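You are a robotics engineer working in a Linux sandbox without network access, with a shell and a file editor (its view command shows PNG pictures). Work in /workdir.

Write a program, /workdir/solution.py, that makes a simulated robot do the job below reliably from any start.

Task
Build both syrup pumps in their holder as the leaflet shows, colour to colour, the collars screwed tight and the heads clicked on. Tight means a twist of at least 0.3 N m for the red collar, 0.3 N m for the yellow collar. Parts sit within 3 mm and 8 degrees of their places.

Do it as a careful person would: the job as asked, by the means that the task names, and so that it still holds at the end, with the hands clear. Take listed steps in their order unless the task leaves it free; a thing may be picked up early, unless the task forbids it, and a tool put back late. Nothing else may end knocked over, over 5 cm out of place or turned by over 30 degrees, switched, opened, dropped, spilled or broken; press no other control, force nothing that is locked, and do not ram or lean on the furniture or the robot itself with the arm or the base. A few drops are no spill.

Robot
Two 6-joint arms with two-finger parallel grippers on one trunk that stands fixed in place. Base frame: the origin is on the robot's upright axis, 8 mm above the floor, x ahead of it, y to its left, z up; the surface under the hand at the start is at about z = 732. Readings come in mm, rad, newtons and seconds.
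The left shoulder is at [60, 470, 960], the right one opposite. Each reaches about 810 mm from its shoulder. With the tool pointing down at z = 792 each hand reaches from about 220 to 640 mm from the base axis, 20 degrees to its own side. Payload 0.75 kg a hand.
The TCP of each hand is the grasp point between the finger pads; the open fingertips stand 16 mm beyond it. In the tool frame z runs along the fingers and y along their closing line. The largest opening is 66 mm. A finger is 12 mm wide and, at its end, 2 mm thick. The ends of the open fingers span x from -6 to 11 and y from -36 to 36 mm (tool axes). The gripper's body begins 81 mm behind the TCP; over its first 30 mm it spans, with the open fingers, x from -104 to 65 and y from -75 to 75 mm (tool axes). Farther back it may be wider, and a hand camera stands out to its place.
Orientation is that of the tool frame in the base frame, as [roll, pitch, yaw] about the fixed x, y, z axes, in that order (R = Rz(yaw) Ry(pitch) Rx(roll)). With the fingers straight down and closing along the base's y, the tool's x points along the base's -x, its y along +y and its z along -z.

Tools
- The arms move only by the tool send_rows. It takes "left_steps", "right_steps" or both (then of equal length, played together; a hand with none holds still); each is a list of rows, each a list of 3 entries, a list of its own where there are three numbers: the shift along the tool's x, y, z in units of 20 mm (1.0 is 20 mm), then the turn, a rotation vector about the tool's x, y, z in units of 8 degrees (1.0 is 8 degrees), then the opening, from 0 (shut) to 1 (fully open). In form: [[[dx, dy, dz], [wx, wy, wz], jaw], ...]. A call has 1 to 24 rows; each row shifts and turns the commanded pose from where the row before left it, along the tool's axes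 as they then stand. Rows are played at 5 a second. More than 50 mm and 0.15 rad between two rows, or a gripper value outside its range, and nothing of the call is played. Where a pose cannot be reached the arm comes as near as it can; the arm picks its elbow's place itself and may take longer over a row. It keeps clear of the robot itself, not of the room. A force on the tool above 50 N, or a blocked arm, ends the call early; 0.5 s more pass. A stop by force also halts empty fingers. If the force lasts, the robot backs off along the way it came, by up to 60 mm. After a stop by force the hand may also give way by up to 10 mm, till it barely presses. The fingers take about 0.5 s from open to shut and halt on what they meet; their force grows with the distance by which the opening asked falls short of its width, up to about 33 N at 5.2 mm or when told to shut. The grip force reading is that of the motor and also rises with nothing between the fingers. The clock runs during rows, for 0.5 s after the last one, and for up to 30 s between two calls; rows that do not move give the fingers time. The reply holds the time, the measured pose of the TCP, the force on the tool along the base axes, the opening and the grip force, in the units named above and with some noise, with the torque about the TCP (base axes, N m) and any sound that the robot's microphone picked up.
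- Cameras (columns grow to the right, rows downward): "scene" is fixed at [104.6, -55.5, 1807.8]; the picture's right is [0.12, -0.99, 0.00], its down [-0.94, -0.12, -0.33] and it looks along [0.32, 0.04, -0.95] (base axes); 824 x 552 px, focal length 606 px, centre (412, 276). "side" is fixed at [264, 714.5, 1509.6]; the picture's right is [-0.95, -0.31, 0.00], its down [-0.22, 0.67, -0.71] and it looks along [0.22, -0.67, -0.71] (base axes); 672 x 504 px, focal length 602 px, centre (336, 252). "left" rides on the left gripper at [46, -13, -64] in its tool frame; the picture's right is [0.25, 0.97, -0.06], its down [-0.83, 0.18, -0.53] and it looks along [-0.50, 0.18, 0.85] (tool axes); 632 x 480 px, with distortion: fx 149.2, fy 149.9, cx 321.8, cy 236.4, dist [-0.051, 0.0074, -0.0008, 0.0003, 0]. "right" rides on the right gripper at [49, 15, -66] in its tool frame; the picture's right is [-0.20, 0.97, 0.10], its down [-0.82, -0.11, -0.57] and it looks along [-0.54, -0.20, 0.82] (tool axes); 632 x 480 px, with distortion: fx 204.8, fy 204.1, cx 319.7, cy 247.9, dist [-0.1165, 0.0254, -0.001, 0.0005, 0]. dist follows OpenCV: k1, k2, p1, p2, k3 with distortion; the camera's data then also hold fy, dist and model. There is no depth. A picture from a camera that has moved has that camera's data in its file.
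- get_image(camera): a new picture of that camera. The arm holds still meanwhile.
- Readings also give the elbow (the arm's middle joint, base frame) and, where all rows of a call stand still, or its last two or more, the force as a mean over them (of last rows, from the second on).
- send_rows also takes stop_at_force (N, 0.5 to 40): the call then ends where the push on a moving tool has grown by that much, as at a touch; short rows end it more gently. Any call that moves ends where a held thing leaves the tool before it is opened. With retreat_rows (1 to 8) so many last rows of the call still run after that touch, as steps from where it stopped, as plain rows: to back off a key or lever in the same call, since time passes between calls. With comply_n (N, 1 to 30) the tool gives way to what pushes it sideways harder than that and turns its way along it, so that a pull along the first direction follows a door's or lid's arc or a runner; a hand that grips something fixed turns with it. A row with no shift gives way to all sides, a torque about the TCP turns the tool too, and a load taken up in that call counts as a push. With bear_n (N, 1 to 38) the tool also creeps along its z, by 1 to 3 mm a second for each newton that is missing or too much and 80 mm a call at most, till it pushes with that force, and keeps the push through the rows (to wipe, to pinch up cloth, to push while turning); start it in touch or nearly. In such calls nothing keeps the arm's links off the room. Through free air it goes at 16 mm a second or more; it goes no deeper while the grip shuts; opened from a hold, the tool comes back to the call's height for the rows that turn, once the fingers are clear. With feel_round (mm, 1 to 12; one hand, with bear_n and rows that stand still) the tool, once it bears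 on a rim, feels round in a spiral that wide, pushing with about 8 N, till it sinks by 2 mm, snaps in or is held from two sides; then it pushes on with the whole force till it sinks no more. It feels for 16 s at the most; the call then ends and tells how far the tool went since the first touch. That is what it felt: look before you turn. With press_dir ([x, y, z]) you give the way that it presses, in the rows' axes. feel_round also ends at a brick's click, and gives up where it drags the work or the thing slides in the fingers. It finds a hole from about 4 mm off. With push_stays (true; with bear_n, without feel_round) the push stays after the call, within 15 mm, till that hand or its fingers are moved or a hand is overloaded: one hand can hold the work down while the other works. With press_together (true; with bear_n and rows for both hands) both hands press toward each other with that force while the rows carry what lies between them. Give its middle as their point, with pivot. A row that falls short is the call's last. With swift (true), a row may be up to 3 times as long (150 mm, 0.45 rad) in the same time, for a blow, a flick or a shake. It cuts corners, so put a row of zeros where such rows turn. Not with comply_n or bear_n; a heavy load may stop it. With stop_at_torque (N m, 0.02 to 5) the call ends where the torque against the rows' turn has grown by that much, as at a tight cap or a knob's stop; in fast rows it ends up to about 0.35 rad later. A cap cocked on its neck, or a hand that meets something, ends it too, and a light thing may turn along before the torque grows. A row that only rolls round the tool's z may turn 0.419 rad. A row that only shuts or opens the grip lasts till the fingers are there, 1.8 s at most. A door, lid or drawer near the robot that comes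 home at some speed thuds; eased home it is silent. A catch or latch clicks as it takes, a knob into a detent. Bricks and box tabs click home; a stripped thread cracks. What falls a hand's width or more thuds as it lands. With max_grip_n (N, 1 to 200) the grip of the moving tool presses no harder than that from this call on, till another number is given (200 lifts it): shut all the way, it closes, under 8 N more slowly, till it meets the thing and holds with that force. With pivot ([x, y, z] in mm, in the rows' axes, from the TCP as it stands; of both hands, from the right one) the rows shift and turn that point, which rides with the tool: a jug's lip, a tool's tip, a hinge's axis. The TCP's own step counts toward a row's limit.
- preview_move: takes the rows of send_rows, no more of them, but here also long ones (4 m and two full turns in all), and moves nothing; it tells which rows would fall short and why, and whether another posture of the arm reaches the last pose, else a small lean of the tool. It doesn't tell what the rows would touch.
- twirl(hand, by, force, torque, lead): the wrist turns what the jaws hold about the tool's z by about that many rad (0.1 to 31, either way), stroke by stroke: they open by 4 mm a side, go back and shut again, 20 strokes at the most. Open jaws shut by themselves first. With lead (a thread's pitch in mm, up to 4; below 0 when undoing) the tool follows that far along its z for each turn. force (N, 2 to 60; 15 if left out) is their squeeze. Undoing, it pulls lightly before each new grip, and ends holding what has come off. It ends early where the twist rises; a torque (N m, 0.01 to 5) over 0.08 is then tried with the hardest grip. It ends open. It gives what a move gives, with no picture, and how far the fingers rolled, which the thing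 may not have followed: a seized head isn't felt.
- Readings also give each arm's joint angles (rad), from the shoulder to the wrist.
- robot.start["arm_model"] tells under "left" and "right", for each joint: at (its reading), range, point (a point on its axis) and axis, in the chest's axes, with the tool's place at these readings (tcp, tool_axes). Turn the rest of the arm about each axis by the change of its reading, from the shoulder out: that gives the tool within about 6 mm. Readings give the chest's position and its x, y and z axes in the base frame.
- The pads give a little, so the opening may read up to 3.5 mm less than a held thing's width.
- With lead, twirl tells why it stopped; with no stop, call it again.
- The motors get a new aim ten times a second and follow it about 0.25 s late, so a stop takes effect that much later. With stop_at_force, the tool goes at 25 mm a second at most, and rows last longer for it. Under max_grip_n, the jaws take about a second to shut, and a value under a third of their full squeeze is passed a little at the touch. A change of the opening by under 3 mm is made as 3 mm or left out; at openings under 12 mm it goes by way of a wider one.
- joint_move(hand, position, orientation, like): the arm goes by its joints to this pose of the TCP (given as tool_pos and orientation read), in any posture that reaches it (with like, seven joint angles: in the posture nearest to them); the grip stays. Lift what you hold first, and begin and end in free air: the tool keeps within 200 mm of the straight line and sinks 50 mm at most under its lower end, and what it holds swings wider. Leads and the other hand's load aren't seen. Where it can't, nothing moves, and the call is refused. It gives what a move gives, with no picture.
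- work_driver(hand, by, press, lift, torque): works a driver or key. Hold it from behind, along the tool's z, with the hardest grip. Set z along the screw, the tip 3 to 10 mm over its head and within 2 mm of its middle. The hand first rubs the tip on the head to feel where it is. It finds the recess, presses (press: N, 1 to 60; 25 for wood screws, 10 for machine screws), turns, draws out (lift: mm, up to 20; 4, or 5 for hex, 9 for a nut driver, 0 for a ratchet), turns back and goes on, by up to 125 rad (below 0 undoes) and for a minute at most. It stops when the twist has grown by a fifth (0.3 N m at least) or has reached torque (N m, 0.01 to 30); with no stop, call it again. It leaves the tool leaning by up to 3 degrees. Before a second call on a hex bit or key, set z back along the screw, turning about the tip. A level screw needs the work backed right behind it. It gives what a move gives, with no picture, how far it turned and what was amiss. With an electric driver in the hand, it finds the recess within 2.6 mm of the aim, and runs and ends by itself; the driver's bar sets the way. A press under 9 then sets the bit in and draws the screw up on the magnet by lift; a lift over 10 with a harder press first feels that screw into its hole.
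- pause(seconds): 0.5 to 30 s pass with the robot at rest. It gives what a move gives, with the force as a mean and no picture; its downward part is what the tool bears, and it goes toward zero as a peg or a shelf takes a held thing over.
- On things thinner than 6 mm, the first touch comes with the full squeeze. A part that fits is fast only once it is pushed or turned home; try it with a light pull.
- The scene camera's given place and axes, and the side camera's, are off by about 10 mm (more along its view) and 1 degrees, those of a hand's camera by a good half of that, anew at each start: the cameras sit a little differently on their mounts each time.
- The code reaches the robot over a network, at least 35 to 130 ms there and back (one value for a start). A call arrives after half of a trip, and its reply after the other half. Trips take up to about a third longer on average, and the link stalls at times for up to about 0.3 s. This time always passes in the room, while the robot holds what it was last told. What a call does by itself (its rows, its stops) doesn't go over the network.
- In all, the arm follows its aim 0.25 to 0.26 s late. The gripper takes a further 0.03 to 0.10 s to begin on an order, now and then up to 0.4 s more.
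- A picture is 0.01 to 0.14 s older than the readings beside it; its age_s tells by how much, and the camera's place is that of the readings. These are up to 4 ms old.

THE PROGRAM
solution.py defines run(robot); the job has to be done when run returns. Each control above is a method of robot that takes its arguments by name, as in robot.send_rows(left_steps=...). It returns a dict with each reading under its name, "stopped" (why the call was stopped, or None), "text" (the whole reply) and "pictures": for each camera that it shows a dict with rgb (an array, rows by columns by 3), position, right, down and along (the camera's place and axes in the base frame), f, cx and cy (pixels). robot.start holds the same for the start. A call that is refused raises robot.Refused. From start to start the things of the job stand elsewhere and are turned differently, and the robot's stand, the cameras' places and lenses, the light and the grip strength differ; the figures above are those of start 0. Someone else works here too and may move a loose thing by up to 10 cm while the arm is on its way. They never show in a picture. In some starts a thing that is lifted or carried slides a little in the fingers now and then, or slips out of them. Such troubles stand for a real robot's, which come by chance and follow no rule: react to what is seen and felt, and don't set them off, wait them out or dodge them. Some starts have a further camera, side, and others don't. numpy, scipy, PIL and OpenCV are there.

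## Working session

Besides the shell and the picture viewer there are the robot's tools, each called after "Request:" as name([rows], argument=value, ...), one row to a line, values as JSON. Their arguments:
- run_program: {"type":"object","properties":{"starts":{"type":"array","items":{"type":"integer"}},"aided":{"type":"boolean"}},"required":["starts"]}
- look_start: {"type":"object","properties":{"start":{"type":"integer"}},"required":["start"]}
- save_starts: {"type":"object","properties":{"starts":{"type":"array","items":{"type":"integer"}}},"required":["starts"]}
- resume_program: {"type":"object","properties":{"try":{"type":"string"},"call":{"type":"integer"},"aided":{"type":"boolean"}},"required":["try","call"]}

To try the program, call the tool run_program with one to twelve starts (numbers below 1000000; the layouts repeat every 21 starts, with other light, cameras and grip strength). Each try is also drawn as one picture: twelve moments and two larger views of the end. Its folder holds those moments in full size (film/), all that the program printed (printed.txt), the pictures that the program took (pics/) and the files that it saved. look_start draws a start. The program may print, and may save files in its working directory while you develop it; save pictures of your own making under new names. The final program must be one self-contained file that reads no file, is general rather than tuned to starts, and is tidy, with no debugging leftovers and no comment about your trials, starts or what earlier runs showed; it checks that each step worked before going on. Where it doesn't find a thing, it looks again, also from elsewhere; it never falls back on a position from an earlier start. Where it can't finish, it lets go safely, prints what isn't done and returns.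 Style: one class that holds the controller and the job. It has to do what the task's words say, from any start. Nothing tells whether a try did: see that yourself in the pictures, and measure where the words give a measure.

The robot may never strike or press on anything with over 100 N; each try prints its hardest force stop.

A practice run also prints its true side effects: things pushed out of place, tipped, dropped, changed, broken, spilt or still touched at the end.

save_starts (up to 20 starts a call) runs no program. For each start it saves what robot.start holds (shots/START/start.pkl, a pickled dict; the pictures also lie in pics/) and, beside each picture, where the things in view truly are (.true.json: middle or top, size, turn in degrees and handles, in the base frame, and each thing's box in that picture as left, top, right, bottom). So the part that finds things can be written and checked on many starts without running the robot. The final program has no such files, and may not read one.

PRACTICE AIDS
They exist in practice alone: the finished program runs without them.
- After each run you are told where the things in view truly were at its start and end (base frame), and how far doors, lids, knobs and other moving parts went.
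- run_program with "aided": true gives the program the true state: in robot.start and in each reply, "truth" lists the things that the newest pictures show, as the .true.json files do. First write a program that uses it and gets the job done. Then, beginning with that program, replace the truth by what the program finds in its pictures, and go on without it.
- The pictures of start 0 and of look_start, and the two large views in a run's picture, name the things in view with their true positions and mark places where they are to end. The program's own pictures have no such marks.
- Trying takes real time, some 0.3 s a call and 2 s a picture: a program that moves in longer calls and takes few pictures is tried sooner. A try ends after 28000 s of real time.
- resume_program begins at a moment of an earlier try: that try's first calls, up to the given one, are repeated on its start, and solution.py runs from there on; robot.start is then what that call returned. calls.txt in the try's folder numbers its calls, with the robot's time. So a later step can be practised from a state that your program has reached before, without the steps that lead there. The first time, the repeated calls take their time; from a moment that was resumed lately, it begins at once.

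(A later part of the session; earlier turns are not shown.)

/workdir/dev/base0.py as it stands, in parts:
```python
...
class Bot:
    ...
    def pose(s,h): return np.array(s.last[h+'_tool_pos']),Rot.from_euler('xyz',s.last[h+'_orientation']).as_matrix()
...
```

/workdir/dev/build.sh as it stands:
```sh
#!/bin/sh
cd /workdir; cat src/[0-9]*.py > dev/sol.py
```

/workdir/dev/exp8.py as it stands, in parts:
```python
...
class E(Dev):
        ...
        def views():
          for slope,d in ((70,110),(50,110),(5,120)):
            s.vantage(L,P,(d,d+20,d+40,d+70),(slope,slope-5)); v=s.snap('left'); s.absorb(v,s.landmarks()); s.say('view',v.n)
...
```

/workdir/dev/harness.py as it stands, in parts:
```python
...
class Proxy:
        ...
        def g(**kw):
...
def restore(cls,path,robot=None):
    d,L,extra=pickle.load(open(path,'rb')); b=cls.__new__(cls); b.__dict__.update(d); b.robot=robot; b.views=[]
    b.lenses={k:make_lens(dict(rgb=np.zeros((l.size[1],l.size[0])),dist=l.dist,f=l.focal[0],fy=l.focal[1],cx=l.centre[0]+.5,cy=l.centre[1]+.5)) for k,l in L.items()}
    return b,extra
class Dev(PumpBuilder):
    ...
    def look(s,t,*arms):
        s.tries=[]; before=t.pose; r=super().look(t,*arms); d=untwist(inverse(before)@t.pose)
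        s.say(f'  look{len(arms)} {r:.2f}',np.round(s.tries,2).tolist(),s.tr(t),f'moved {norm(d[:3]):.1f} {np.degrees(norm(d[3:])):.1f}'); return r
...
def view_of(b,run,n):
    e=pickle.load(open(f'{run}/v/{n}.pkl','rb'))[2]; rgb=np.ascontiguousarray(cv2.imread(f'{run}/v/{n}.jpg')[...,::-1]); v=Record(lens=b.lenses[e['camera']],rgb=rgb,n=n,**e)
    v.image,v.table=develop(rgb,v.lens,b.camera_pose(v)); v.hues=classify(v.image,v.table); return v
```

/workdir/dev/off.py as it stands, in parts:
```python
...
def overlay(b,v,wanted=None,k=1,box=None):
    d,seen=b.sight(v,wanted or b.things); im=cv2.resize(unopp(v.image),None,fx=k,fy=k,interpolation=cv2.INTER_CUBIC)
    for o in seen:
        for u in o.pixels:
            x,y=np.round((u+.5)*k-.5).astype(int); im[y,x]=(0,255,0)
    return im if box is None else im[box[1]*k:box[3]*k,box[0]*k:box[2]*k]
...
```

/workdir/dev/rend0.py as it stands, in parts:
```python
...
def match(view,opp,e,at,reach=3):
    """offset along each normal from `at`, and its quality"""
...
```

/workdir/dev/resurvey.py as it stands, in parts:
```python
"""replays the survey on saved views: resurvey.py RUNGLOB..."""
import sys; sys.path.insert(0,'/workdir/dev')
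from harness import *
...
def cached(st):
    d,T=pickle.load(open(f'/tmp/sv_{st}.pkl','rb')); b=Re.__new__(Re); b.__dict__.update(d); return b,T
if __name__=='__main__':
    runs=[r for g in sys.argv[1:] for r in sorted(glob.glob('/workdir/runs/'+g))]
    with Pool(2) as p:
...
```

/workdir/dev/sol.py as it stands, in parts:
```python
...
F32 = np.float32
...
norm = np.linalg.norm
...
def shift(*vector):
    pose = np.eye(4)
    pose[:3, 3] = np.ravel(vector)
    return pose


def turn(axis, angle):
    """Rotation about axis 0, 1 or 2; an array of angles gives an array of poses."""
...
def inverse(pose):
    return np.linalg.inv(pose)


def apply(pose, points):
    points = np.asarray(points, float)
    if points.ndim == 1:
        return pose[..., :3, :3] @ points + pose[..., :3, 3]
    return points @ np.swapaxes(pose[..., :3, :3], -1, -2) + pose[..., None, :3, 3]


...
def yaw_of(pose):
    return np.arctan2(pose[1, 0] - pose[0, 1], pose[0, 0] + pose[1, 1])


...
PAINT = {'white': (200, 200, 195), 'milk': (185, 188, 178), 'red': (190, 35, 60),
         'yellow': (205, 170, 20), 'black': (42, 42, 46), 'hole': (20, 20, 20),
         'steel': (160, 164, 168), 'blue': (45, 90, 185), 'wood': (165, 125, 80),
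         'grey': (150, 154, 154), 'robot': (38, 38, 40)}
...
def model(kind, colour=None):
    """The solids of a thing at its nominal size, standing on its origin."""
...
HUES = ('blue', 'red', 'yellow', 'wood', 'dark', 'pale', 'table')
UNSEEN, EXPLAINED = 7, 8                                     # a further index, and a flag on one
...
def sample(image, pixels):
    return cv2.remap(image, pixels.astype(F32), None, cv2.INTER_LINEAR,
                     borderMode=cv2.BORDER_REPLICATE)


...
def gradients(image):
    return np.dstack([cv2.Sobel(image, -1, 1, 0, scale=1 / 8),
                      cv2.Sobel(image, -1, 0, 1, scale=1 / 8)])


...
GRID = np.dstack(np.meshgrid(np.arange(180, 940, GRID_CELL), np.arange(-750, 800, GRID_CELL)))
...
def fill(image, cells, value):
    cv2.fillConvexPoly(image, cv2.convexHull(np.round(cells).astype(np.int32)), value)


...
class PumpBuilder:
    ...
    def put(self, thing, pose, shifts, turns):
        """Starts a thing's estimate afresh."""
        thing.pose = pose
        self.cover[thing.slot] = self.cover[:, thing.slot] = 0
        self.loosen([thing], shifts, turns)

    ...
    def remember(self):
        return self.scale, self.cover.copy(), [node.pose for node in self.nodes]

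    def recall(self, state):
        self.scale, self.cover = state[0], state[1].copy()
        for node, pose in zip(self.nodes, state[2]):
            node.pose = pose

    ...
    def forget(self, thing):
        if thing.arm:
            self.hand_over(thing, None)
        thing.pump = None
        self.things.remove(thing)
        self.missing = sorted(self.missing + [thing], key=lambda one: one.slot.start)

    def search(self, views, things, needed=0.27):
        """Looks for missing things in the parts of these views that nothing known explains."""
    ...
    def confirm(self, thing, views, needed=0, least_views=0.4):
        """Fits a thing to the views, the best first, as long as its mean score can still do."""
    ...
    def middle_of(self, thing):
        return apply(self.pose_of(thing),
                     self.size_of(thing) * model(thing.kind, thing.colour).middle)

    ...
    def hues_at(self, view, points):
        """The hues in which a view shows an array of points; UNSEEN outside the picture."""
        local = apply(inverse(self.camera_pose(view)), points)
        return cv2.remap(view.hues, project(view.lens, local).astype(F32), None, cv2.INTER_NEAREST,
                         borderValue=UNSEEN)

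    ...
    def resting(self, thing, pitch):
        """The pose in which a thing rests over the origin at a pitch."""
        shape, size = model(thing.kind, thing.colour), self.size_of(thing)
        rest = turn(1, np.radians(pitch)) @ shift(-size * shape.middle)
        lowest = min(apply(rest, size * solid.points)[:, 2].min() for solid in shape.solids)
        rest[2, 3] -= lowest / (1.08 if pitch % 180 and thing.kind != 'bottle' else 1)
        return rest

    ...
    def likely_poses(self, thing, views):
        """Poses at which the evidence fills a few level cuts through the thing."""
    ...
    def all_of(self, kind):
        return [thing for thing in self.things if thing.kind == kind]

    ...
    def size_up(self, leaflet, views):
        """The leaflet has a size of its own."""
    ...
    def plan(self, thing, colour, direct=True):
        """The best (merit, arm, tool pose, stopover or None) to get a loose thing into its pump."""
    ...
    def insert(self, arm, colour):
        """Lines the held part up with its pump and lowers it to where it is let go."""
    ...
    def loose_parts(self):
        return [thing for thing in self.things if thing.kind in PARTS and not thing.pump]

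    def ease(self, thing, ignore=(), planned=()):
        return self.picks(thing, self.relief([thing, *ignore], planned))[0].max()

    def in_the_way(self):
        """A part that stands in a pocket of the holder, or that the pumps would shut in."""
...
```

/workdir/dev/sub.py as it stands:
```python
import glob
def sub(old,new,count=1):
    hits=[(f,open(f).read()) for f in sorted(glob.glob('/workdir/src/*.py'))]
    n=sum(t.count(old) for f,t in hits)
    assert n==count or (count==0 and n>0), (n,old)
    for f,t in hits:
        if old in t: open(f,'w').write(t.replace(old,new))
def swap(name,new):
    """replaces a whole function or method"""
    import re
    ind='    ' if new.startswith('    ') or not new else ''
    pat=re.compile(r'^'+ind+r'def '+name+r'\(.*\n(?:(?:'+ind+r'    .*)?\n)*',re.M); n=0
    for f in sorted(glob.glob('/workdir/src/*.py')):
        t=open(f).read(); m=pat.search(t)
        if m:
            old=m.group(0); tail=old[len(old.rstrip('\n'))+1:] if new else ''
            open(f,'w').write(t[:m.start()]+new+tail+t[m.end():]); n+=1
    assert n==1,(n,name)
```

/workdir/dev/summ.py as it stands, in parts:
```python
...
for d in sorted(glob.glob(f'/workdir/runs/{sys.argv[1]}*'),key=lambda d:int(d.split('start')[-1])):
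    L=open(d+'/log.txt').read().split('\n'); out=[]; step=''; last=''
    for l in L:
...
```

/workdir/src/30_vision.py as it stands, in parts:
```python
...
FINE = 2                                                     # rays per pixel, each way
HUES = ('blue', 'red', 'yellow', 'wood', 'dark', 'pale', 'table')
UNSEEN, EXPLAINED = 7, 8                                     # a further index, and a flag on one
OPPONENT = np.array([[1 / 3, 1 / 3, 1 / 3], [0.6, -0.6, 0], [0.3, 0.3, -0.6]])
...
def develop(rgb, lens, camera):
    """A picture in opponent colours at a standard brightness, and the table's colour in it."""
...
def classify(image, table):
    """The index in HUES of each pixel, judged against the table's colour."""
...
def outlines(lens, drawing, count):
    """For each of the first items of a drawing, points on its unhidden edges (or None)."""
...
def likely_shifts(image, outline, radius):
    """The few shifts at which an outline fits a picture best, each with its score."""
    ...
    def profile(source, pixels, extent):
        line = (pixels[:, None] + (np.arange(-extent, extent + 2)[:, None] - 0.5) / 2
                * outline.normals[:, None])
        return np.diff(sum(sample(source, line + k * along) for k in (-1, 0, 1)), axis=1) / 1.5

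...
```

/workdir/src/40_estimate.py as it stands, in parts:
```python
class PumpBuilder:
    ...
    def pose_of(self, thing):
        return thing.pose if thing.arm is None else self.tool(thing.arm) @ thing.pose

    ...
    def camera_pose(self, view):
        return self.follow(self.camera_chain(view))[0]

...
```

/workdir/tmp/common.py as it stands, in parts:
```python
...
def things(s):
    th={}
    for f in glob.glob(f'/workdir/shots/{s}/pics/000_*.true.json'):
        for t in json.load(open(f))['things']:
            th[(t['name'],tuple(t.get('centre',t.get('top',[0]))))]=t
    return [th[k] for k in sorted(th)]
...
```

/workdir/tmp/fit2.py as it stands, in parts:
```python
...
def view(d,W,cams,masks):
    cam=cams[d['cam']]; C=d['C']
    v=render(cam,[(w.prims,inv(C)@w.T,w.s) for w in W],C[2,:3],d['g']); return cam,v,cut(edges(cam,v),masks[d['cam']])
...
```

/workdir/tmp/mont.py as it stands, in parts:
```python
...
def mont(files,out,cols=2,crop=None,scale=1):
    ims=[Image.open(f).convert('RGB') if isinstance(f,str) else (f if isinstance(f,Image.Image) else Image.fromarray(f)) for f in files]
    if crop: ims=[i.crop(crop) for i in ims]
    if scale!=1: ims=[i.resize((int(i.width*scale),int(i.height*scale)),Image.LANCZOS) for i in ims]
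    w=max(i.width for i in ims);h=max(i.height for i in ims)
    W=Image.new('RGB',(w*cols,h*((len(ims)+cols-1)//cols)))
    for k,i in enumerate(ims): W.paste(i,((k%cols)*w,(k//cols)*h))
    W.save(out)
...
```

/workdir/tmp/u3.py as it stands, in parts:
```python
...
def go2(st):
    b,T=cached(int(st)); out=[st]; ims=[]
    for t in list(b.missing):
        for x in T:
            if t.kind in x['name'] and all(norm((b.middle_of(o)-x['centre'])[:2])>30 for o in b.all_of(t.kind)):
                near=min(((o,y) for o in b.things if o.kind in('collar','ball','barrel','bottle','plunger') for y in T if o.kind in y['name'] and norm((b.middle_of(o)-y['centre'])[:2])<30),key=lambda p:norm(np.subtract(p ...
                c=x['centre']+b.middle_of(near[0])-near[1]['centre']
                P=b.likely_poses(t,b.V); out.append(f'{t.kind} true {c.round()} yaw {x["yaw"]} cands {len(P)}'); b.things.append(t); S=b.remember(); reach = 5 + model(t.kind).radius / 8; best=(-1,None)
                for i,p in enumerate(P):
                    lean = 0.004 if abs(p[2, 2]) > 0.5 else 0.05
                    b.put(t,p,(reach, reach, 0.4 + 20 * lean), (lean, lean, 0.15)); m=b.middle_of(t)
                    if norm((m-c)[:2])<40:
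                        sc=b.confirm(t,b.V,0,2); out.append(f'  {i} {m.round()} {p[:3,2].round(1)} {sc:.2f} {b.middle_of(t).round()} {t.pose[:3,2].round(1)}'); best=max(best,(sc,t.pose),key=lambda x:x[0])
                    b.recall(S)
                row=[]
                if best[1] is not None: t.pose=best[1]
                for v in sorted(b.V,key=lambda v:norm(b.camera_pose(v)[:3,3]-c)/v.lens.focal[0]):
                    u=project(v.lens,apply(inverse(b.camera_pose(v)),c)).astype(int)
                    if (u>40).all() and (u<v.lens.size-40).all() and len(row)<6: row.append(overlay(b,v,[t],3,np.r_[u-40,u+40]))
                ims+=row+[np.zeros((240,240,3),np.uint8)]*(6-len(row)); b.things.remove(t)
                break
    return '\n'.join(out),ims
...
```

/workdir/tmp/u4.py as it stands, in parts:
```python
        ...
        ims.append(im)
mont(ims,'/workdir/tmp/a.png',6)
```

```bash
cd /workdir && cat > tmp/e1.py <<'E'
import sys; sys.path.insert(0,'/workdir/dev')
from sub import sub, swap
sub('''    score = sum(field[y:y + span, x:x + span] @ (slope * weight) for (x, y), slope, weight
                in zip(spots - low - radius, outline.slopes, weights / weights.sum() / strength))
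''','''    score = sum((field[y:y + span, x:x + span] @ (np.tile(outline.guises, 2) * slope).T).max(2)
                * weight for (x, y), slope, weight
                in zip(spots - low - radius, outline.slopes, weights / weights.sum() / strength))
''')
sub('''    alike = (np.einsum('njc,nkcj->nk', drawn * taper[:, None], seen)
''','''    alike = ((np.einsum('njc,nkcj->nkc', drawn * taper[:, None], seen) @ outline.guises.T).max(2)
''')
sub('''            outline.drawing = drawing
''','''            outline.drawing, outline.guises = drawing, GUISES[:2 if thing.kind == 'spring' else 1]
''')
sub('''OPPONENT = np.array([[1 / 3, 1 / 3, 1 / 3], [0.6, -0.6, 0], [0.3, 0.3, -0.6]])
''','''OPPONENT = np.array([[1 / 3, 1 / 3, 1 / 3], [0.6, -0.6, 0], [0.3, 0.3, -0.6]])
GUISES = F32([[1, 1, 1], [-1, 1, 1]])                        # bright steel also looks dark
''')
E
cp -r src tmp/src_027; python tmp/e1.py; sh dev/build.sh; cat > tmp/u5.py <<'E'
import sys; sys.path.insert(0,'/workdir/dev')
from resurvey import *
import sol
G=sol.GUISES
def variants():
    yield (160,164,168),7.6,G[:1]
    for p in ((160,164,168),(150,151,152),(170,170,170)):
        for r in (8.2,7.6):
            yield p,r,G
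def go3(st):
    b,T=cached(st)
    if st in(6,48):
        t=b.missing[-1]; b.things.append(t); p=b.likely_poses(t,b.V)[0]; c=apply(p,b.scale*model('spring').middle)
        t.pose=shift(c[0],c[1],0)@turn(2,np.radians(71))@b.resting(t,90)
    P=[(b.middle_of(o),y['centre']) for o in b.things if o.kind in('collar','ball','barrel','bottle','plunger') for y in T if o.kind in y['name'] and norm((b.middle_of(o)-y['centre'])[:2])<30]
    A=np.array([[1,*p[:2]] for p,_ in P]); K=np.linalg.lstsq(A,np.array([c[:2] for _,c in P]),rcond=None)[0]
    out=[]
    for t in b.all_of('spring'):
        row=[]; err=[]; p0=t.pose; S=b.remember()
        for p,r,sol.GUISES in variants():
            PAINT['steel']=p; s=model('spring',None).solids[0]; s.radius=r; s.bore=r-1.4
            b.put(t,shift(2,2,0)@p0,(5,5,.5),(.004,.004,.1)); row.append(b.confirm(t,b.V,0,2)); c=np.r_[1,b.middle_of(t)[:2]]@K; err.append(min(norm(y['centre'][:2]-c) for y in T if 'spring' in y['name'])); b.recall(S)
        out.append((st,p0[2,2]>.5,row,err))
    return out
with Pool(2) as p: R=sum(p.map(go3,[0,3,6,8,13,14,42,43,44,45,46,47,48,49,50,51,53,54]),[])
for st,up,row,err in R:
    if not up: print(st,'U' if up else 'L',np.array(row),np.round(err,1))
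print(np.percentile([r[2] for r in R if r[1]],[0,50],axis=0)); print(np.percentile([r[3] for r in R if r[1]],[50,90,100],axis=0))
E
OPENBLAS_NUM_THREADS=1 python tmp/u5.py
```

```text
6 L [0.25 0.36 0.29 0.31 0.43 0.32 0.35] [ 1.1 11.6  3.9 11.   2.2 11.8  2.3]
14 L [0.46 0.36 0.44 0.43 0.47 0.36 0.41] [2.3 2.9 2.5 2.6 2.3 2.9 2.3]
48 L [0.03 0.26 0.29 0.3  0.22 0.29 0.27] [3.7 1.1 2.3 2.7 0.4 2.4 1.8]
[[0.28 0.32 0.31 0.32 0.32 0.3  0.31]
 [0.41 0.41 0.43 0.42 0.42 0.42 0.44]]
[[0.75 0.56 0.72 0.79 0.67 0.5  0.64]
 [1.7  1.19 2.01 1.39 1.66 1.05 1.39]
 [2.63 2.31 4.42 2.77 4.11 2.3  2.08]]
```

```bash
cd /workdir && cat > tmp/u5b.py <<'E'
import sys; sys.path.insert(0,'/workdir/dev')
from resurvey import *
import sol,copy
G=sol.GUISES; W=[0,0]
def tint(im): 
    if W[0]==0: return im
    o=im*(W[0]*110/(im[...,:1]+15)); o[...,0]=W[1]*110*np.log(im[...,0]+15); return o
eo,ls=sol.edge_offsets,sol.likely_shifts; C={}
def T(im):
    k=(id(im),*W)
    if k not in C: C[k]=tint(im)
    return C[k]
def eo2(im,d,o,*a):
    d=copy.copy(d); d.image=tint(d.image); return eo(T(im),d,o,*a)
def ls2(im,o,r):
    o=copy.copy(o); o.slopes=sample(gradients(tint(o.drawing.image)),(o.pixels-o.drawing.low)[None])[0]; return ls(T(im),o,r)
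sol.edge_offsets,sol.likely_shifts=eo2,ls2
def variants():
    yield 8.2,G,(0,0)
    for w in ((3,0),(3,.5),(2,.6)):
        yield 8.2,G[:1],w
    for w in ((3,.5),(3,1)):
        yield 8.2,G,w
def go3(st):
    b,T=cached(st)
    if st in(6,48):
        t=b.missing[-1]; b.things.append(t); p=b.likely_poses(t,b.V)[0]; c=apply(p,b.scale*model('spring').middle)
        t.pose=shift(c[0],c[1],0)@turn(2,np.radians(71))@b.resting(t,90)
    P=[(b.middle_of(o),y['centre']) for o in b.things if o.kind in('collar','ball','barrel','bottle','plunger') for y in T if o.kind in y['name'] and norm((b.middle_of(o)-y['centre'])[:2])<30]
    A=np.array([[1,*p[:2]] for p,_ in P]); K=np.linalg.lstsq(A,np.array([c[:2] for _,c in P]),rcond=None)[0]
    out=[]
    for t in b.all_of('spring'):
        row=[]; err=[]; p0=t.pose; S=b.remember()
        for r,sol.GUISES,W[:] in variants():
            C.clear(); s=model('spring',None).solids[0]; s.radius=r; s.bore=r-1.4
            b.put(t,shift(2,2,0)@p0,(5,5,.5),(.004,.004,.1)); row.append(b.confirm(t,b.V,0,2)); c=np.r_[1,b.middle_of(t)[:2]]@K; err.append(min(norm(y['centre'][:2]-c) for y in T if 'spring' in y['name'])); b.recall(S)
        out.append((st,p0[2,2]>.5,row,err))
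    return out
with Pool(2) as p: R=sum(p.map(go3,[0,3,6,8,13,14,42,43,44,45,46,47,48,49,50,51,53,54]),[])
for st,up,row,err in R:
    if not up: print(st,'U' if up else 'L',np.array(row),np.round(err,1))
print(np.percentile([r[2] for r in R if r[1]],[0,50],axis=0)); print(np.percentile([r[3] for r in R if r[1]],[50,90,100],axis=0))
E
OPENBLAS_NUM_THREADS=1 python tmp/u5b.py
```

```text
6 L [0.36 0.55 0.38 0.28 0.45 0.39] [11.6  0.4  0.6  1.4  0.7  1.2]
14 L [0.36 0.6  0.55 0.51 0.54 0.49] [2.9 1.1 1.2 1.1 1.2 1.4]
48 L [0.26 0.23 0.21 0.18 0.26 0.32] [1.1 1.1 0.8 1.3 1.5 2.2]
[[0.32 0.52 0.4  0.33 0.44 0.38]
 [0.41 0.66 0.57 0.49 0.59 0.52]]
[[0.56 0.53 0.52 0.57 0.47 0.46]
 [1.19 0.95 1.04 1.09 0.98 1.05]
 [2.31 1.41 1.27 1.57 1.78 1.93]]
```

```bash
cd /workdir && cp tmp/src_027/30_vision.py tmp/src_027/40_estimate.py src/ && cat > tmp/e1.py <<'E'
import sys; sys.path.insert(0,'/workdir/dev')
from sub import sub, swap
sub('''def gradients(image):''','''def tint(image):
    """A picture with its shading played down: bright steel stands out only by its greyness."""
    light = image[..., :1] + 15
    return np.dstack([TINT[1] * np.log(light), TINT[0] * image[..., 1:] / light])


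def gradients(image):''')
sub('''OPPONENT = np.array(''','''TINT = [330, 20]
TINTED = ['spring']
OPPONENT = np.array(''')
sub('''    return Record(low=low, depth=depth, owner=owner, rgb=rgb,
                  image=cv2.GaussianBlur(image, (0, 0), 0.9))''','''    image = cv2.GaussianBlur(image, (0, 0), 0.9)
    return Record(low=low, depth=depth, owner=owner, rgb=rgb, images=(image, tint(image)))''')
sub('''def outlines(lens, drawing, count):
    """For each of the first items of a drawing, points on its unhidden edges (or None)."""''','''def outlines(lens, drawing, modes):
    """For the first items of a drawing, points on their unhidden edges (or None).

    An item's mode tells whether it is matched in the plain picture (0) or in the tinted one (1).
    """''')
sub('''    slopes = gradients(drawing.image)
    result = []
    for index in range(count):''','''    slopes = {mode: gradients(drawing.images[mode]) for mode in set(modes)}
    result = []
    for index, mode in enumerate(modes):''')
sub("sample(slopes, pixels[None])","sample(slopes[mode], pixels[None])")
sub("length=free.sum() / FINE / 1.27))","length=free.sum() / FINE / 1.27, mode=mode))")
sub("profile(drawing.image, outline.pixels","profile(drawing.images[outline.mode], outline.pixels")
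sub("outlines(view.lens, drawing, len(wanted))","outlines(view.lens, drawing, [int(thing.kind in TINTED) for thing in wanted])")
sub("likely_shifts(view.image, outline,","likely_shifts(view.images[outline.mode], outline,")
sub("view.image, drawing, outline, offsets","view.images[outline.mode], drawing, outline, offsets")
sub("classify(drawing.image, view.table)","classify(drawing.images[0], view.table)")
sub('''        view.image, view.table = develop(picture['rgb'], view.lens, self.camera_pose(view))
        view.hues = classify(view.image, view.table)
''','''        image, view.table = develop(picture['rgb'], view.lens, self.camera_pose(view))
        view.images, view.hues = (image, tint(image)), classify(image, view.table)
''')
E
python tmp/e1.py; sh dev/build.sh; sed -i 's/v.hues=classify(v.image,v.table); return v/v.hues=classify(v.image,v.table); v.images=(v.image,tint(v.image)); return v/' dev/harness.py; sed -i 's/unopp(v.image)/unopp(v.images[0])/' dev/off.py
cat > dev/relook.py <<'E'
"""replays logged looks under variants"""
import sys; sys.path.insert(0,'/workdir/dev')
from harness import *
import glob,sol
from multiprocessing import Pool
class RL(Dev):
    def snap(s,cam): return view_of(s,s.run,s.q.pop(0))
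    def say(s,*a): pass
    def tr(s,t): return ''
def looks(globs,kind):
    out=[]
    for run in [r for g in globs for r in sorted(glob.glob('/workdir/runs/'+g))]:
        L=[]
        for l in open(run+'/log.txt'):
            m=re.match(r'\[(\d+) \d+s\]\s+look(\d) ([\d.]+) \[.*?\] (\w+) at \[(.*?)\].*ERR \[(.*?)\]',l)
            if m: L.append(Record(run=run,n=int(m[1]),k=int(m[2]),score=float(m[3]),kind=m[4],at=np.array(m[5].split(),float),err=np.array(m[6].split(),float)))
        G=[x for x in L if x.score>.55 and x.kind not in('spring','head')]
        for x in L:
            if x.kind==kind and G:
                w=np.array([1/(30+norm(g.at-x.at))**2/(50+abs(g.n-x.n)) for g in G]); A=np.array([np.r_[1,(g.at-x.at)[:2]/100] for g in G]); w/=w.sum()
                x.gauge=np.linalg.solve(A.T*w@A+np.diag([0,.01,.01]),A.T*w@np.array([g.err for g in G]))[0]; out.append(x)
    return out
def replay(x):
    b,_=restore(RL,f'{x.run}/v/{x.n}.pkl'); b.run=x.run; b.q=list(range(x.n-x.k+1,x.n+1)); b.reply={'time_s':0}
    for t in b.things+b.missing: t.doubt=0
    t=min(b.all_of(x.kind),key=lambda t:norm(b.pose_of(t)[:3,3]-x.at)); s=b.look(t,*list(b.arms.values())[:x.k])
    return s,x.err-x.gauge-(b.pose_of(t)[:3,3]-x.at),('held' if t.arm else 'pump' if t.pump else 'loose')+str(x.k)
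def compare(globs,kind,variants,worst=0):
    global job
    def job(x):
        R=[]
        for f in variants: f(); R.append(replay(x))
        return R
    X_=looks(globs,kind)
    with Pool(2) as p: R=p.map(job,X_)
    for c in sorted({r[0][2] for r in R}):
        S=np.array([[q[0] for q in r] for r in R if r[0][2]==c]); E=np.array([[norm(q[1][:2]) for q in r] for r in R if r[0][2]==c])
        print(kind,c,len(S),'score p10',np.percentile(S,10,0),'p50',np.median(S,0),'| err p50',np.median(E,0).round(1),'p90',np.percentile(E,90,0).round(1))
    for x,r in sorted(zip(X_,R),key=lambda p:min(q[0] for q in p[1]))[:worst]: print('  ',x.run[14:],x.n,r[0][2],np.array([q[0] for q in r]),np.array([norm(q[1]) for q in r]).round(1))
E
cat > tmp/u6.py <<'E'
import sys; sys.path.insert(0,'/workdir/dev')
from relook import *
def v(kinds,a,b):
    def f(): sol.TINTED[:]=kinds; sol.TINT[:]=a,b
    return f
compare(['025*','026*'],'spring',[v([],330,0),v(['spring'],330,0),v(['spring'],330,25),v(['spring'],330,60)],10)
E
OPENBLAS_NUM_THREADS=1 timeout 570 python tmp/u6.py
```

```text
multiprocessing.pool.RemoteTraceback: 
"""
Traceback (most recent call last):
  File "/workdir/dev/relook.py", line 32, in job
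    for f in variants: f(); R.append(replay(x))
                                     ~~~~~~^^^
  File "/workdir/dev/relook.py", line 26, in replay
    t=min(b.all_of(x.kind),key=lambda t:norm(b.pose_of(t)[:3,3]-x.at)); s=b.look(t,*list(b.arms.values())[:x.k])
                                                                          ~~~~~~^^^^^^^^^^^^^^^^^^^^^^^^^^^^^^^^
  File "/workdir/dev/harness.py", line 46, in look
    s.tries=[]; before=t.pose; r=super().look(t,*arms); d=untwist(inverse(before)@t.pose)
                                 ~~~~~~~~~~~~^^^^^^^^^
  File "/workdir/dev/sol.py", line 1521, in look
    score = self.confirm(thing, views)
  File "/workdir/dev/harness.py", line 50, in confirm
    r=super().confirm(*a); s.tries.append(r); return r
  File "/workdir/dev/sol.py", line 1082, in confirm
    total += share * outline.score * np.sqrt(self.likeness(view, outline))
                                             ~~~~~~~~~~~~~^^^^^^^^^^^^^^^
  File "/workdir/dev/sol.py", line 1048, in likeness
    drawn, seen = self.hues_of(view, outline.drawing)
                  ~~~~~~~~~~~~^^^^^^^^^^^^^^^^^^^^^^^
  File "/workdir/dev/sol.py", line 1043, in hues_of
    (x, y), (height, width) = drawing.low, drawing.image.shape[:2]
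                                           ^^^^^^^^^^^^^
AttributeError: 'types.SimpleNamespace' object has no attribute 'image'. Did you mean: 'images'?
"""

The above exception was the direct cause of the following exception:

Traceback (most recent call last):
  File "/workdir/tmp/u6.py", line 6, in <module>
    compare(['025*','026*'],'spring',[v([],330,0),v(['spring'],330,0),v(['spring'],330,25),v(['spring'],330,60)],10)
    ~~~~~~~^^^^^^^^^^^^^^^^^^^^^^^^^^^^^^^^^^^^^^^^^^^^^^^^^^^^^^^^^^^^^^^^^^^^^^^^^^^^^^^^^^^^^^^^^^^^^^^^^^^^^^^^^
  File "/workdir/dev/relook.py", line 35, in compare
    with Pool(2) as p: R=p.map(job,X_)
                         ~~~~~^^^^^^^^
AttributeError: 'types.SimpleNamespace' object has no attribute 'image'
```

```bash
cd /workdir && sed -i 's/drawing.low, drawing.image.shape/drawing.low, drawing.images[0].shape/' src/45_find.py && sh dev/build.sh; OPENBLAS_NUM_THREADS=1 timeout 570 python tmp/u6.py 2>&1 | tail -20
```

```text
spring held1 12 score p10 [0.25 0.5  0.41 0.4 ] p50 [0.43 0.62 0.51 0.52] | err p50 [0.7 0.9 0.6 0.8] p90 [1.5 3.  3.2 1.5]
spring held2 36 score p10 [0.33 0.41 0.34 0.36] p50 [0.49 0.65 0.59 0.59] | err p50 [0.8 0.8 0.8 0.9] p90 [1.8 1.5 1.5 1.5]
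spring loose1 27 score p10 [0.56 0.68 0.64 0.64] p50 [0.67 0.83 0.74 0.72] | err p50 [0.9 0.9 0.9 0.9] p90 [1.6 1.4 1.5 1.5]
spring loose2 1 score p10 [0.51 0.83 0.72 0.66] p50 [0.51 0.83 0.72 0.66] | err p50 [0.3 0.5 0.4 0.3] p90 [0.3 0.5 0.4 0.3]
   026_start8 56 held2 [0.   0.44 0.33 0.24] [1.9 1.4 1.6 2.3]
   025_start1 308 held2 [0.45 0.13 0.19 0.34] [2.2 1.9 2.  2.1]
   026_start8 301 held1 [0.18 0.52 0.42 0.4 ] [0.7 0.4 0.7 0.4]
   026_start8 317 held2 [0.2  0.52 0.41 0.34] [1.6 1.6 1.6 1.6]
   026_start0 407 held1 [0.24 0.34 0.27 0.26] [1.8 1.4 1.4 1.2]
   026_start0 464 held2 [0.35 0.24 0.26 0.35] [1.2 1.1 1.3 1.2]
   026_start13 382 held2 [0.24 0.51 0.39 0.38] [1.2 1.2 1.1 1.1]
   025_start1 295 held2 [0.36 0.25 0.44 0.52] [1.2 3.1 1.5 1.3]
   026_start8 346 held2 [0.44 0.44 0.29 0.49] [1.  1.3 1.2 2.3]
   026_start0 451 held2 [0.32 0.47 0.4  0.37] [1.1 1.4 1.5 1.3]
```

```bash
cd /workdir && cat > tmp/u6.py <<'E'
import sys; sys.path.insert(0,'/workdir/dev')
from relook import *
def v(kinds,a,b):
    def f(): sol.TINTED[:]=kinds; sol.TINT[:]=a,b
    return f
for k in ('ball','plunger','barrel','head'):
  compare(['026*'],k,[v([],330,0),v([k],330,40),v([k],250,90)],3)
E
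OPENBLAS_NUM_THREADS=1 timeout 575 python tmp/u6.py 2>&1 | tail -40
```

```text
ball held1 10 score p10 [0.64 0.58 0.55] p50 [0.72 0.76 0.72] | err p50 [0.3 0.4 0.3] p90 [0.4 0.5 0.4]
ball held2 33 score p10 [0.53 0.59 0.48] p50 [0.72 0.81 0.75] | err p50 [0.4 0.4 0.4] p90 [0.7 0.7 0.7]
ball loose1 20 score p10 [0.72 0.77 0.76] p50 [0.83 0.87 0.87] | err p50 [0.1 0.1 0.1] p90 [0.1 0.2 0.2]
   026_start8 244 held2 [0.53 0.44 0.36] [1.7 1.7 1.6]
   026_start8 249 held2 [0.49 0.47 0.39] [2.1 2.1 2.1]
   026_start8 240 held2 [0.75 0.48 0.43] [0.7 0.8 0.8]
plunger held1 11 score p10 [0.55 0.39 0.56] p50 [0.76 0.44 0.77] | err p50 [0.4 0.7 0.5] p90 [1.  1.8 1.4]
plunger held2 48 score p10 [0.34 0.15 0.32] p50 [0.72 0.59 0.69] | err p50 [0.4 0.4 0.4] p90 [1.6 2.2 1.9]
plunger loose1 22 score p10 [0.52 0.38 0.51] p50 [0.76 0.54 0.72] | err p50 [0.1 0.2 0.1] p90 [0.3 0.6 0.3]
plunger loose2 3 score p10 [0.38 0.21 0.36] p50 [0.75 0.49 0.72] | err p50 [0.2 0.3 0.2] p90 [0.2 0.8 0.2]
plunger pump2 8 score p10 [0.55 0.48 0.53] p50 [0.83 0.72 0.8 ] | err p50 [0.5 0.6 0.6] p90 [5.  5.1 5. ]
   026_start13 735 pump2 [0.03 0.   0.  ] [84.4 84.4 84.4]
   026_start0 123 held2 [0.3  0.11 0.29] [1.7 1.8 1.7]
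   026_start0 120 held2 [0.36 0.11 0.34] [2.1 2.3 2.1]
barrel held1 14 score p10 [0.57 0.59 0.62] p50 [0.66 0.74 0.73] | err p50 [0.3 0.8 0.5] p90 [0.7 1.1 0.7]
barrel held2 40 score p10 [0.32 0.51 0.39] p50 [0.6  0.67 0.65] | err p50 [0.4 0.4 0.3] p90 [1.1 1.3 1. ]
barrel loose1 28 score p10 [0.78 0.72 0.77] p50 [0.85 0.84 0.84] | err p50 [0.1 0.1 0.1] p90 [0.3 0.3 0.3]
barrel loose2 2 score p10 [0.59 0.57 0.56] p50 [0.64 0.61 0.61] | err p50 [0.4 0.5 0.4] p90 [0.6 0.6 0.6]
barrel pump2 12 score p10 [0.64 0.69 0.69] p50 [0.69 0.76 0.7 ] | err p50 [0.3 0.3 0.4] p90 [0.4 0.5 0.5]
   026_start6 229 held2 [0.22 0.52 0.39] [0.5 0.4 0.6]
   026_start3 277 held2 [0.24 0.48 0.34] [0.6 0.7 0.6]
   026_start13 267 held2 [0.26 0.53 0.29] [0.6 0.7 0.8]
head held1 3 score p10 [0.53 0.79 0.71] p50 [0.62 0.79 0.73] | err p50 [1.2 1.3 1.4] p90 [1.3 1.6 1.5]
head held2 14 score p10 [0.66 0.7  0.67] p50 [0.74 0.8  0.79] | err p50 [0.8 0.6 0.6] p90 [1.  1.  1.1]
head loose1 6 score p10 [0.67 0.86 0.8 ] p50 [0.75 0.87 0.83] | err p50 [0.7 0.7 0.7] p90 [0.7 0.8 0.8]
head pump2 2 score p10 [0.74 0.87 0.81] p50 [0.76 0.87 0.83] | err p50 [1.2 1.1 1.1] p90 [1.3 1.3 1.3]
   026_start8 809 held1 [0.51 0.79 0.7 ] [1.3 1.4 1.5]
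   026_start8 814 held2 [0.61 0.69 0.67] [0.8 0.5 0.5]
   026_start3 812 held1 [0.62 0.88 0.84] [1.3 1.7 1.6]
```

```bash
cd /workdir && cat > tmp/e1.py <<'E'
import sys; sys.path.insert(0,'/workdir/dev')
from sub import sub, swap
sub('''TINT = [330, 20]
TINTED = ['spring']
''','')
sub("np.dstack([TINT[1] * np.log(light), TINT[0] * image[..., 1:] / light])","np.dstack([35 * np.log(light), 330 * image[..., 1:] / light])")
sub('''        for index, outline in enumerate(outlines(view.lens, drawing, [int(thing.kind in TINTED) for thing in wanted])):''','''        modes = [int(thing.kind == 'spring') for thing in wanted]
        for index, outline in enumerate(outlines(view.lens, drawing, modes)):''')
E
python tmp/e1.py; sh dev/build.sh; OPENBLAS_NUM_THREADS=1 timeout 570 python dev/resurvey.py '026*' '007*'
```

```text
026_start0 L0 38s mean 0.74 W428 3s
026_start13 L13 36s mean 0.74 W428 3s plunger0.41
026_start14 L14 31s mean 0.77 W386 3s
026_start3 L3 34s mean 0.82 W386 4s WRONG ball0.79[587. 143.][  16. -313.   -1.]
026_start6 L6 33s mean 0.73 W418 4s spring0.41
026_start8 L8 33s mean 0.75 W386 3s
007_start42 L0 34s mean 0.75 W439 3s
007_start43 L1 32s mean 0.77 W449 3s
007_start44 L2 32s mean 0.77 W439 3s
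007_start45 L3 35s mean 0.78 W418 3s
007_start46 L4 29s mean 0.78 W428 3s
007_start47 L5 28s mean 0.77 W449 2s
007_start48 L6 28s mean 0.72 W407 3s
007_start49 L7 27s mean 0.75 W407 2s
007_start50 L8 31s mean 0.79 W386 2s
007_start51 L9 31s mean 0.78 W418 4s
007_start53 L11 29s mean 0.79 W397 3s
007_start54 L12 29s mean 0.81 W439 4s
```

```bash
cd /workdir && cat > tmp/u7.py <<'E'
import sys; sys.path.insert(0,'/workdir/dev')
from resurvey import *
ims=[]
for st in (42,43,44,45,46,48,49,50,51,53,54):
    b,T=cached(st); l=next(t for t in T if 'leaflet' in t['name']); t=b.all_of('leaflet')[0]
    P=[(b.middle_of(o),y['centre']) for o in b.things if o.kind in('collar','ball','barrel','bottle','plunger') for y in T if o.kind in y['name'] and norm((b.middle_of(o)-y['centre'])[:2])<30]
    K=np.linalg.lstsq(np.array([[1,*p[:2]] for p,_ in P]),np.array([c[:2] for _,c in P]),rcond=None)[0]
    F=shift(l['centre'])@turn(2,np.radians(l['yaw']+90))@shift(-l['size'][1]/2*X)
    e=lambda p: apply(inverse(F),np.r_[np.r_[1,p[:2,3]]@K,0])[:2].round()
    S=b.remember(); b.put(t,t.pose,5,.01); sc=b.confirm(t,b.V[::2]); b.recall(S)
    if st in(43,49): ims+=[overlay(b,b.V[i],[t]) for i in (0,8)]
    p=t.pose; w=420*t.size; b.forget(t); t.size=1; b.search(b.V,[]); p0=b.likely_poses(t,b.V)[0]
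    print(st,'fit',e(p),round(np.degrees(yaw_of(p)-yaw_of(F))),'W',round(w-l['size'][0]),f'{sc:.2f}','start',e(p0),round(np.degrees(yaw_of(p0)-yaw_of(F))))
mont(ims,'tmp/a.png',2,scale=.7)
E
OPENBLAS_NUM_THREADS=1 python tmp/u7.py
```

```text
42 fit [2. 1.] 0 W 5 0.67 start [  1. -24.] 1
43 fit [  1. -23.] 0 W 45 0.46 start [-14.  -3.] 1
44 fit [-2. -0.] 0 W -6 0.61 start [ 1. 18.] -1
45 fit [ 0. -6.] 1 W -16 0.55 start [-3. 25.] -1
46 fit [-3. -5.] 1 W -11 0.59 start [-2. -9.] 2
48 fit [-35.  98.] -24 W -12 0.02 start [ 1. -1.] 1
49 fit [  2. -16.] 0 W -37 0.55 start [  4. -14.] 0
50 fit [-1.  2.] -1 W -3 0.67 start [-19.   8.] -2
51 fit [-3. -1.] -1 W -2 0.70 start [-3. -1.] 1
53 fit [-0.  2.] 0 W 4 0.67 start [ 2. 14.] -1
54 fit [ 1. -0.] 0 W 5 0.66 start [ 0. -6.] 0
```

View /workdir/tmp/a.png

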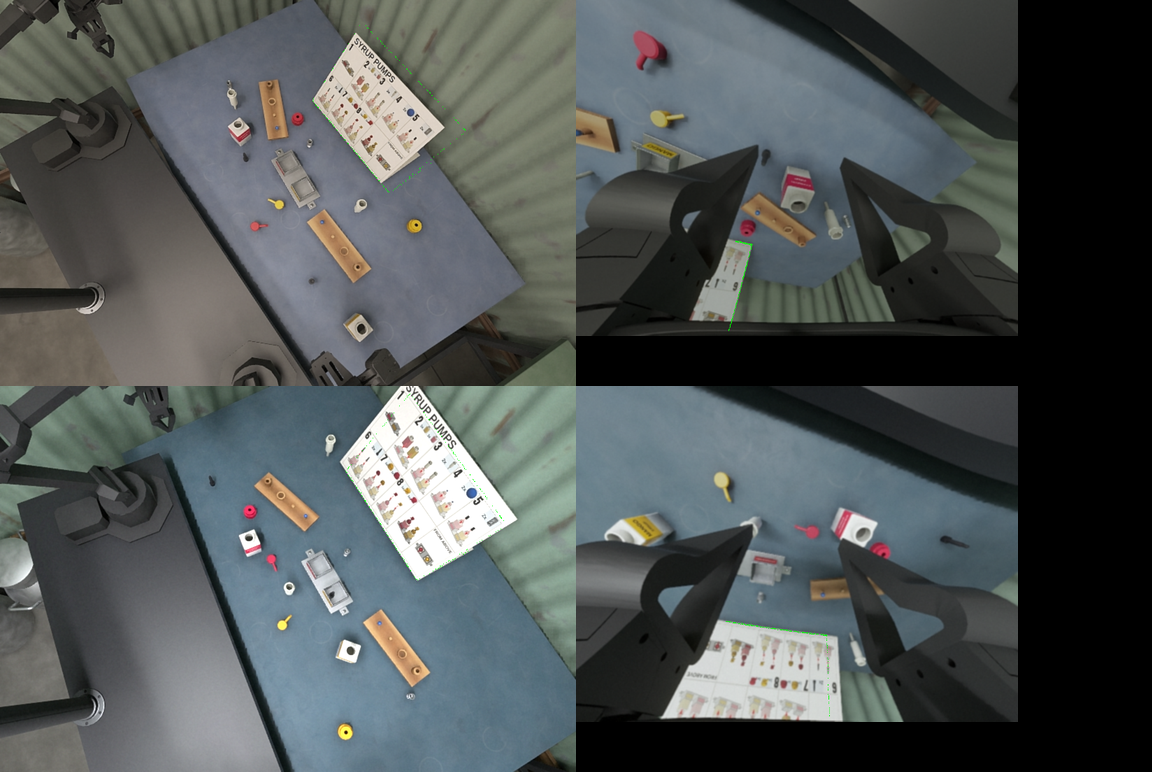

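```bash
cd /workdir && cat > tmp/e1.py <<'E'
import sys; sys.path.insert(0,'/workdir/dev')
from sub import sub, swap
swap('size_up','''    def size_up(self, leaflet, views):
        """The leaflet has a size of its own: its foot is where the views show no table."""
        spots = np.dstack(np.mgrid[-40:40:2, -300:300:2, :1][..., 0])
        hidden = self.bareness(views, apply(leaflet.pose, spots)) < 0.2
        patches = cv2.connectedComponents(np.uint8(hidden))[1]
        foot = patches == patches[-1, 150]
        span = spots[-1, foot[-8:].all(0), 1]
        if len(span) > 150:
            leaflet.size = np.clip(2 * len(span) / 420, 0.9, 1.1)
            self.put(leaflet, leaflet.pose @ shift(40 - 2 * np.median(foot[:, 70:230].sum(0)),
                                                   span.mean(), 0), (3, 3, 0), (0, 0.01, 0.02))
            self.confirm(leaflet, views[::2])
''')
swap('map_table','''    def bareness(self, views, points):
        """The share of the views that show the bare table at each of these points."""
        hues = np.array([self.hues_at(view, points) for view in views])
        return (hues == HUES.index('table')).sum(0) / np.maximum((hues != UNSEEN).sum(0), 1)

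    def map_table(self, views):
        """Marks the cells of the search grid that lie on the table top."""
        bare = np.uint8(self.bareness(views, np.pad(GRID, [(0, 0), (0, 0), (0, 1)])) > 0.5)
        patches = cv2.connectedComponents(cv2.erode(bare, np.ones((9, 9))))[1]
        largest = patches == np.bincount(patches[patches > 0]).argmax()
        self.table = np.zeros_like(bare)
        fill(self.table, np.argwhere(largest)[:, ::-1], 1)
''')
E
python tmp/e1.py; sh dev/build.sh; python - <<'E'
s=open('/workdir/tmp/u7.py').read()
s=s.replace("    S=b.remember()","    b.forget(t); t.size=1; b.search(b.V,[t]); b.size_up(t,b.V); n0=b.table.sum(); b.map_table(b.V); print(n0,b.table.sum(),end=' ')\n    S=b.remember()").replace("(42,43","(42,43")
open('/workdir/tmp/u7.py','w').write(s)
E
OPENBLAS_NUM_THREADS=1 python tmp/u7.py
```

```text
111614 109613 42 fit [ 1. -2.] 0 W 10 0.58 start [  1. -24.] 1
110750 109325 43 fit [ 2. -1.] 0 W 2 0.75 start [-14.  -0.] 1
111524 109600 44 fit [ 2. -1.] 0 W 7 0.73 start [ 1. 18.] -1
111231 106937 45 fit [1. 0.] 1 W 6 0.77 start [-2. 28.] -1
107982 100763 46 fit [1. 3.] 1 W 9 0.75 start [  4. -11.] 2
111409 104565 48 fit [3. 0.] 0 W 5 0.85 start [4. 3.] -2
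109803 96624 49 fit [3. 4.] 0 W 10 0.72 start [-59. -52.] 12
112452 108860 50 fit [0. 1.] -1 W 1 0.81 start [-19.   8.] -2
114979 112329 51 fit [-0.  2.] -1 W 6 0.84 start [-3. -1.] 1
105523 103238 53 fit [1. 6.] 0 W 15 0.72 start [ 2. 14.] -1
111571 108975 54 fit [2. 1.] 0 W 6 0.78 start [ 0. -6.] 0
```

```bash
cd /workdir && cat > tmp/e1.py <<'E'
import sys; sys.path.insert(0,'/workdir/dev')
from sub import sub, swap
swap('bareness','''    def bare(self, views, points):
        """At which of these points some of the views show the bare table."""
        return np.mean([self.hues_at(view, points) == TABLE for view in views], 0) > 0.15
''')
sub("hidden = self.bareness(views, apply(leaflet.pose, spots)) < 0.2","hidden = ~self.bare(views, apply(leaflet.pose, spots))")
sub("np.uint8(self.bareness(views, np.pad(GRID, [(0, 0), (0, 0), (0, 1)])) > 0.5)","np.uint8(self.bare(views, np.pad(GRID, [(0, 0), (0, 0), (0, 1)])))")
sub('''UNSEEN, EXPLAINED = 7, 8                                     # a further index, and a flag on one''','''TABLE, UNSEEN, EXPLAINED = 6, 7, 8                           # two indices, and a flag on one''')
import glob
for f in glob.glob('/workdir/src/*.py'):
    s=open(f).read(); open(f,'w').write(s.replace("HUES.index('table')","TABLE"))
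E
python tmp/e1.py; sh dev/build.sh; sed -i 's/    if st in(43,49): ims+=.*/    ims.append(np.dstack([b.table*120,b.bare(b.V,np.pad(GRID,[(0,0),(0,0),(0,1)]))*np.uint8(200),b.table*0]))/; s/^mont.*/mont(ims,"tmp\/a.png",11,scale=.5)/' tmp/u7.py; OPENBLAS_NUM_THREADS=1 python tmp/u7.py
```

```text
111614 110595 42 fit [ 1. -2.] 0 W 10 0.58 start [  1. -24.] 1
110750 110460 43 fit [ 2. -1.] 0 W 2 0.75 start [-14.  -0.] 1
111524 111434 44 fit [ 2. -1.] 0 W 7 0.73 start [ 1. 18.] -1
111231 109278 45 fit [1. 0.] 1 W 6 0.77 start [-2. 28.] -1
107982 107211 46 fit [1. 3.] 1 W 9 0.75 start [  1. -13.] 2
111409 111083 48 fit [ 3. -0.] 0 W 7 0.84 start [ 1. -1.] 1
109803 108304 49 fit [3. 5.] 0 W 12 0.69 start [  1. -14.] 0
112452 109867 50 fit [0. 1.] -1 W 3 0.81 start [-19.   8.] -2
114979 113683 51 fit [-0.  2.] -1 W 6 0.84 start [-3. -1.] 1
105523 104688 53 fit [1. 6.] 0 W 15 0.72 start [ 2. 14.] -1
111571 110704 54 fit [2. 1.] 0 W 8 0.77 start [ 0. -6.] 0
```

View /workdir/tmp/a.png

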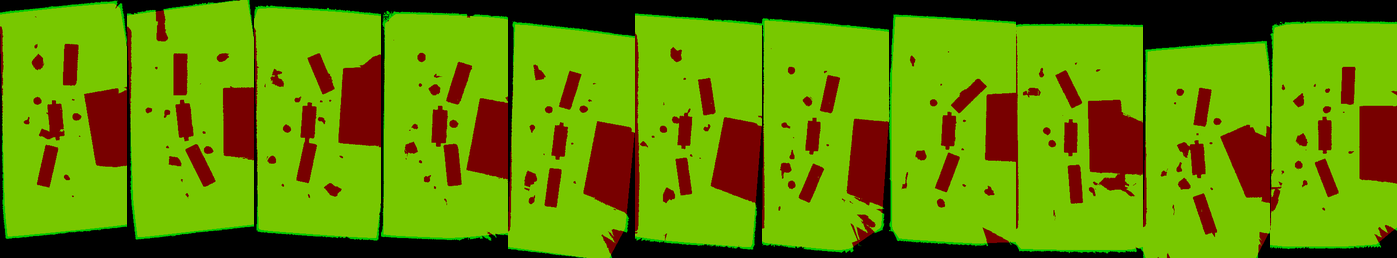

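```bash
cd /workdir && grep -n "spring" runs/026_start14/log.txt | head -12 | cut -c1-170; cat > tmp/u8.py <<'E'
import sys; sys.path.insert(0,'/workdir/dev')
from resurvey import *
for st in map(int,sys.argv[1:]):
    b,T=cached(st); w=b.in_the_way(); print(st,'in the way',w and (w.kind,w.pose[:3,3].round()))
    for t in b.loose_parts():
        if t.pose[2,2]<.5:
            m,a,tool,so=b.plan(t,'red'); print('  ',t.kind,b.middle_of(t).round(),t.pose[:3,2].round(2),'ease',round(b.ease(t),1),'plan',round(m,1),a.hand,'tool z',tool[:3,2].round(2),None if so is None else (so[:3,3].round(),so[:3,2].round(2)))
E
OPENBLAS_NUM_THREADS=1 python tmp/u8.py 6 13 14
```

```text
17:[39 84s] find 0.59 spring at [574.5 132.9   0.2] ax [ 0. -0.] ERR [7.5 0.1 2. ]
18:[39 84s] find 0.44 spring at [546.1  86.4   7.1] ax [69.2 20.8] ERR [5.1 2.7 2.8]
106:[231 350s] CHECKPOINT spring red
107:[231 350s] plan spring red -4.6 left tilt 10 None 0.1s
108:[231 350s] plan spring yellow -inf left tilt 91 None 0.5s
109:[231 350s] plan spring red -inf left tilt 91 None 0.6s
110:[231 350s] plan spring yellow -5.7 left tilt 10 None 0.1s
111:[231 350s] plan spring red -4.6 left tilt 10 None 0.1s
112:[235 364s]   look1 0.76 [0.76] spring at [574.9 131.5  -0.2] ax [-0.1 -0.1] ERR [7.1 1.5 1.6] moved 0.2 0.1
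113:[237 366s]   look1 0.70 [0.7] spring at [574.9 131.5  -0.2] ax [-0.  -0.1] ERR [7.1 1.5 1.6] moved 0.0 0.1
116:[247 376s]   look1 0.40 [0.4, 0.37, 0.44] spring at [575.9 131.8  19.9] ax [-3.7 -1.8] ERR [6.  0.6 5.5] moved 2.9 4.5
117:[253 396s]   look2 0.62 [0.62, 0.69] spring at [500.4 152.  131.1] ax [-0.8  0.8] ERR [6.8 2.8 4.3] moved 1.8 1.1
6 in the way ('spring', array([ 457., -116.,    7.]))
   spring [ 462. -103.    7.] [ 0.32  0.95 -0.02] ease -0.8 plan -10.4 right tool z [ 0.02  0.07 -1.  ] (array([333., -66.,   8.]), array([0.5 , 0.87, 0.  ]))
13 in the way ('barrel', array([488., -65.,   4.]))
   plunger [525. 118.   7.] [ 0.11  0.99 -0.08] ease -2.0 plan -5.4 left tool z [-0.04 -0.34 -0.94] None
14 in the way ('spring', array([572.,  97.,   7.]))
   spring [558.  96.   7.] [-0.99 -0.1  -0.04] ease -4.4 plan -7.3 left tool z [ 0.38  0.04 -0.93] None
```

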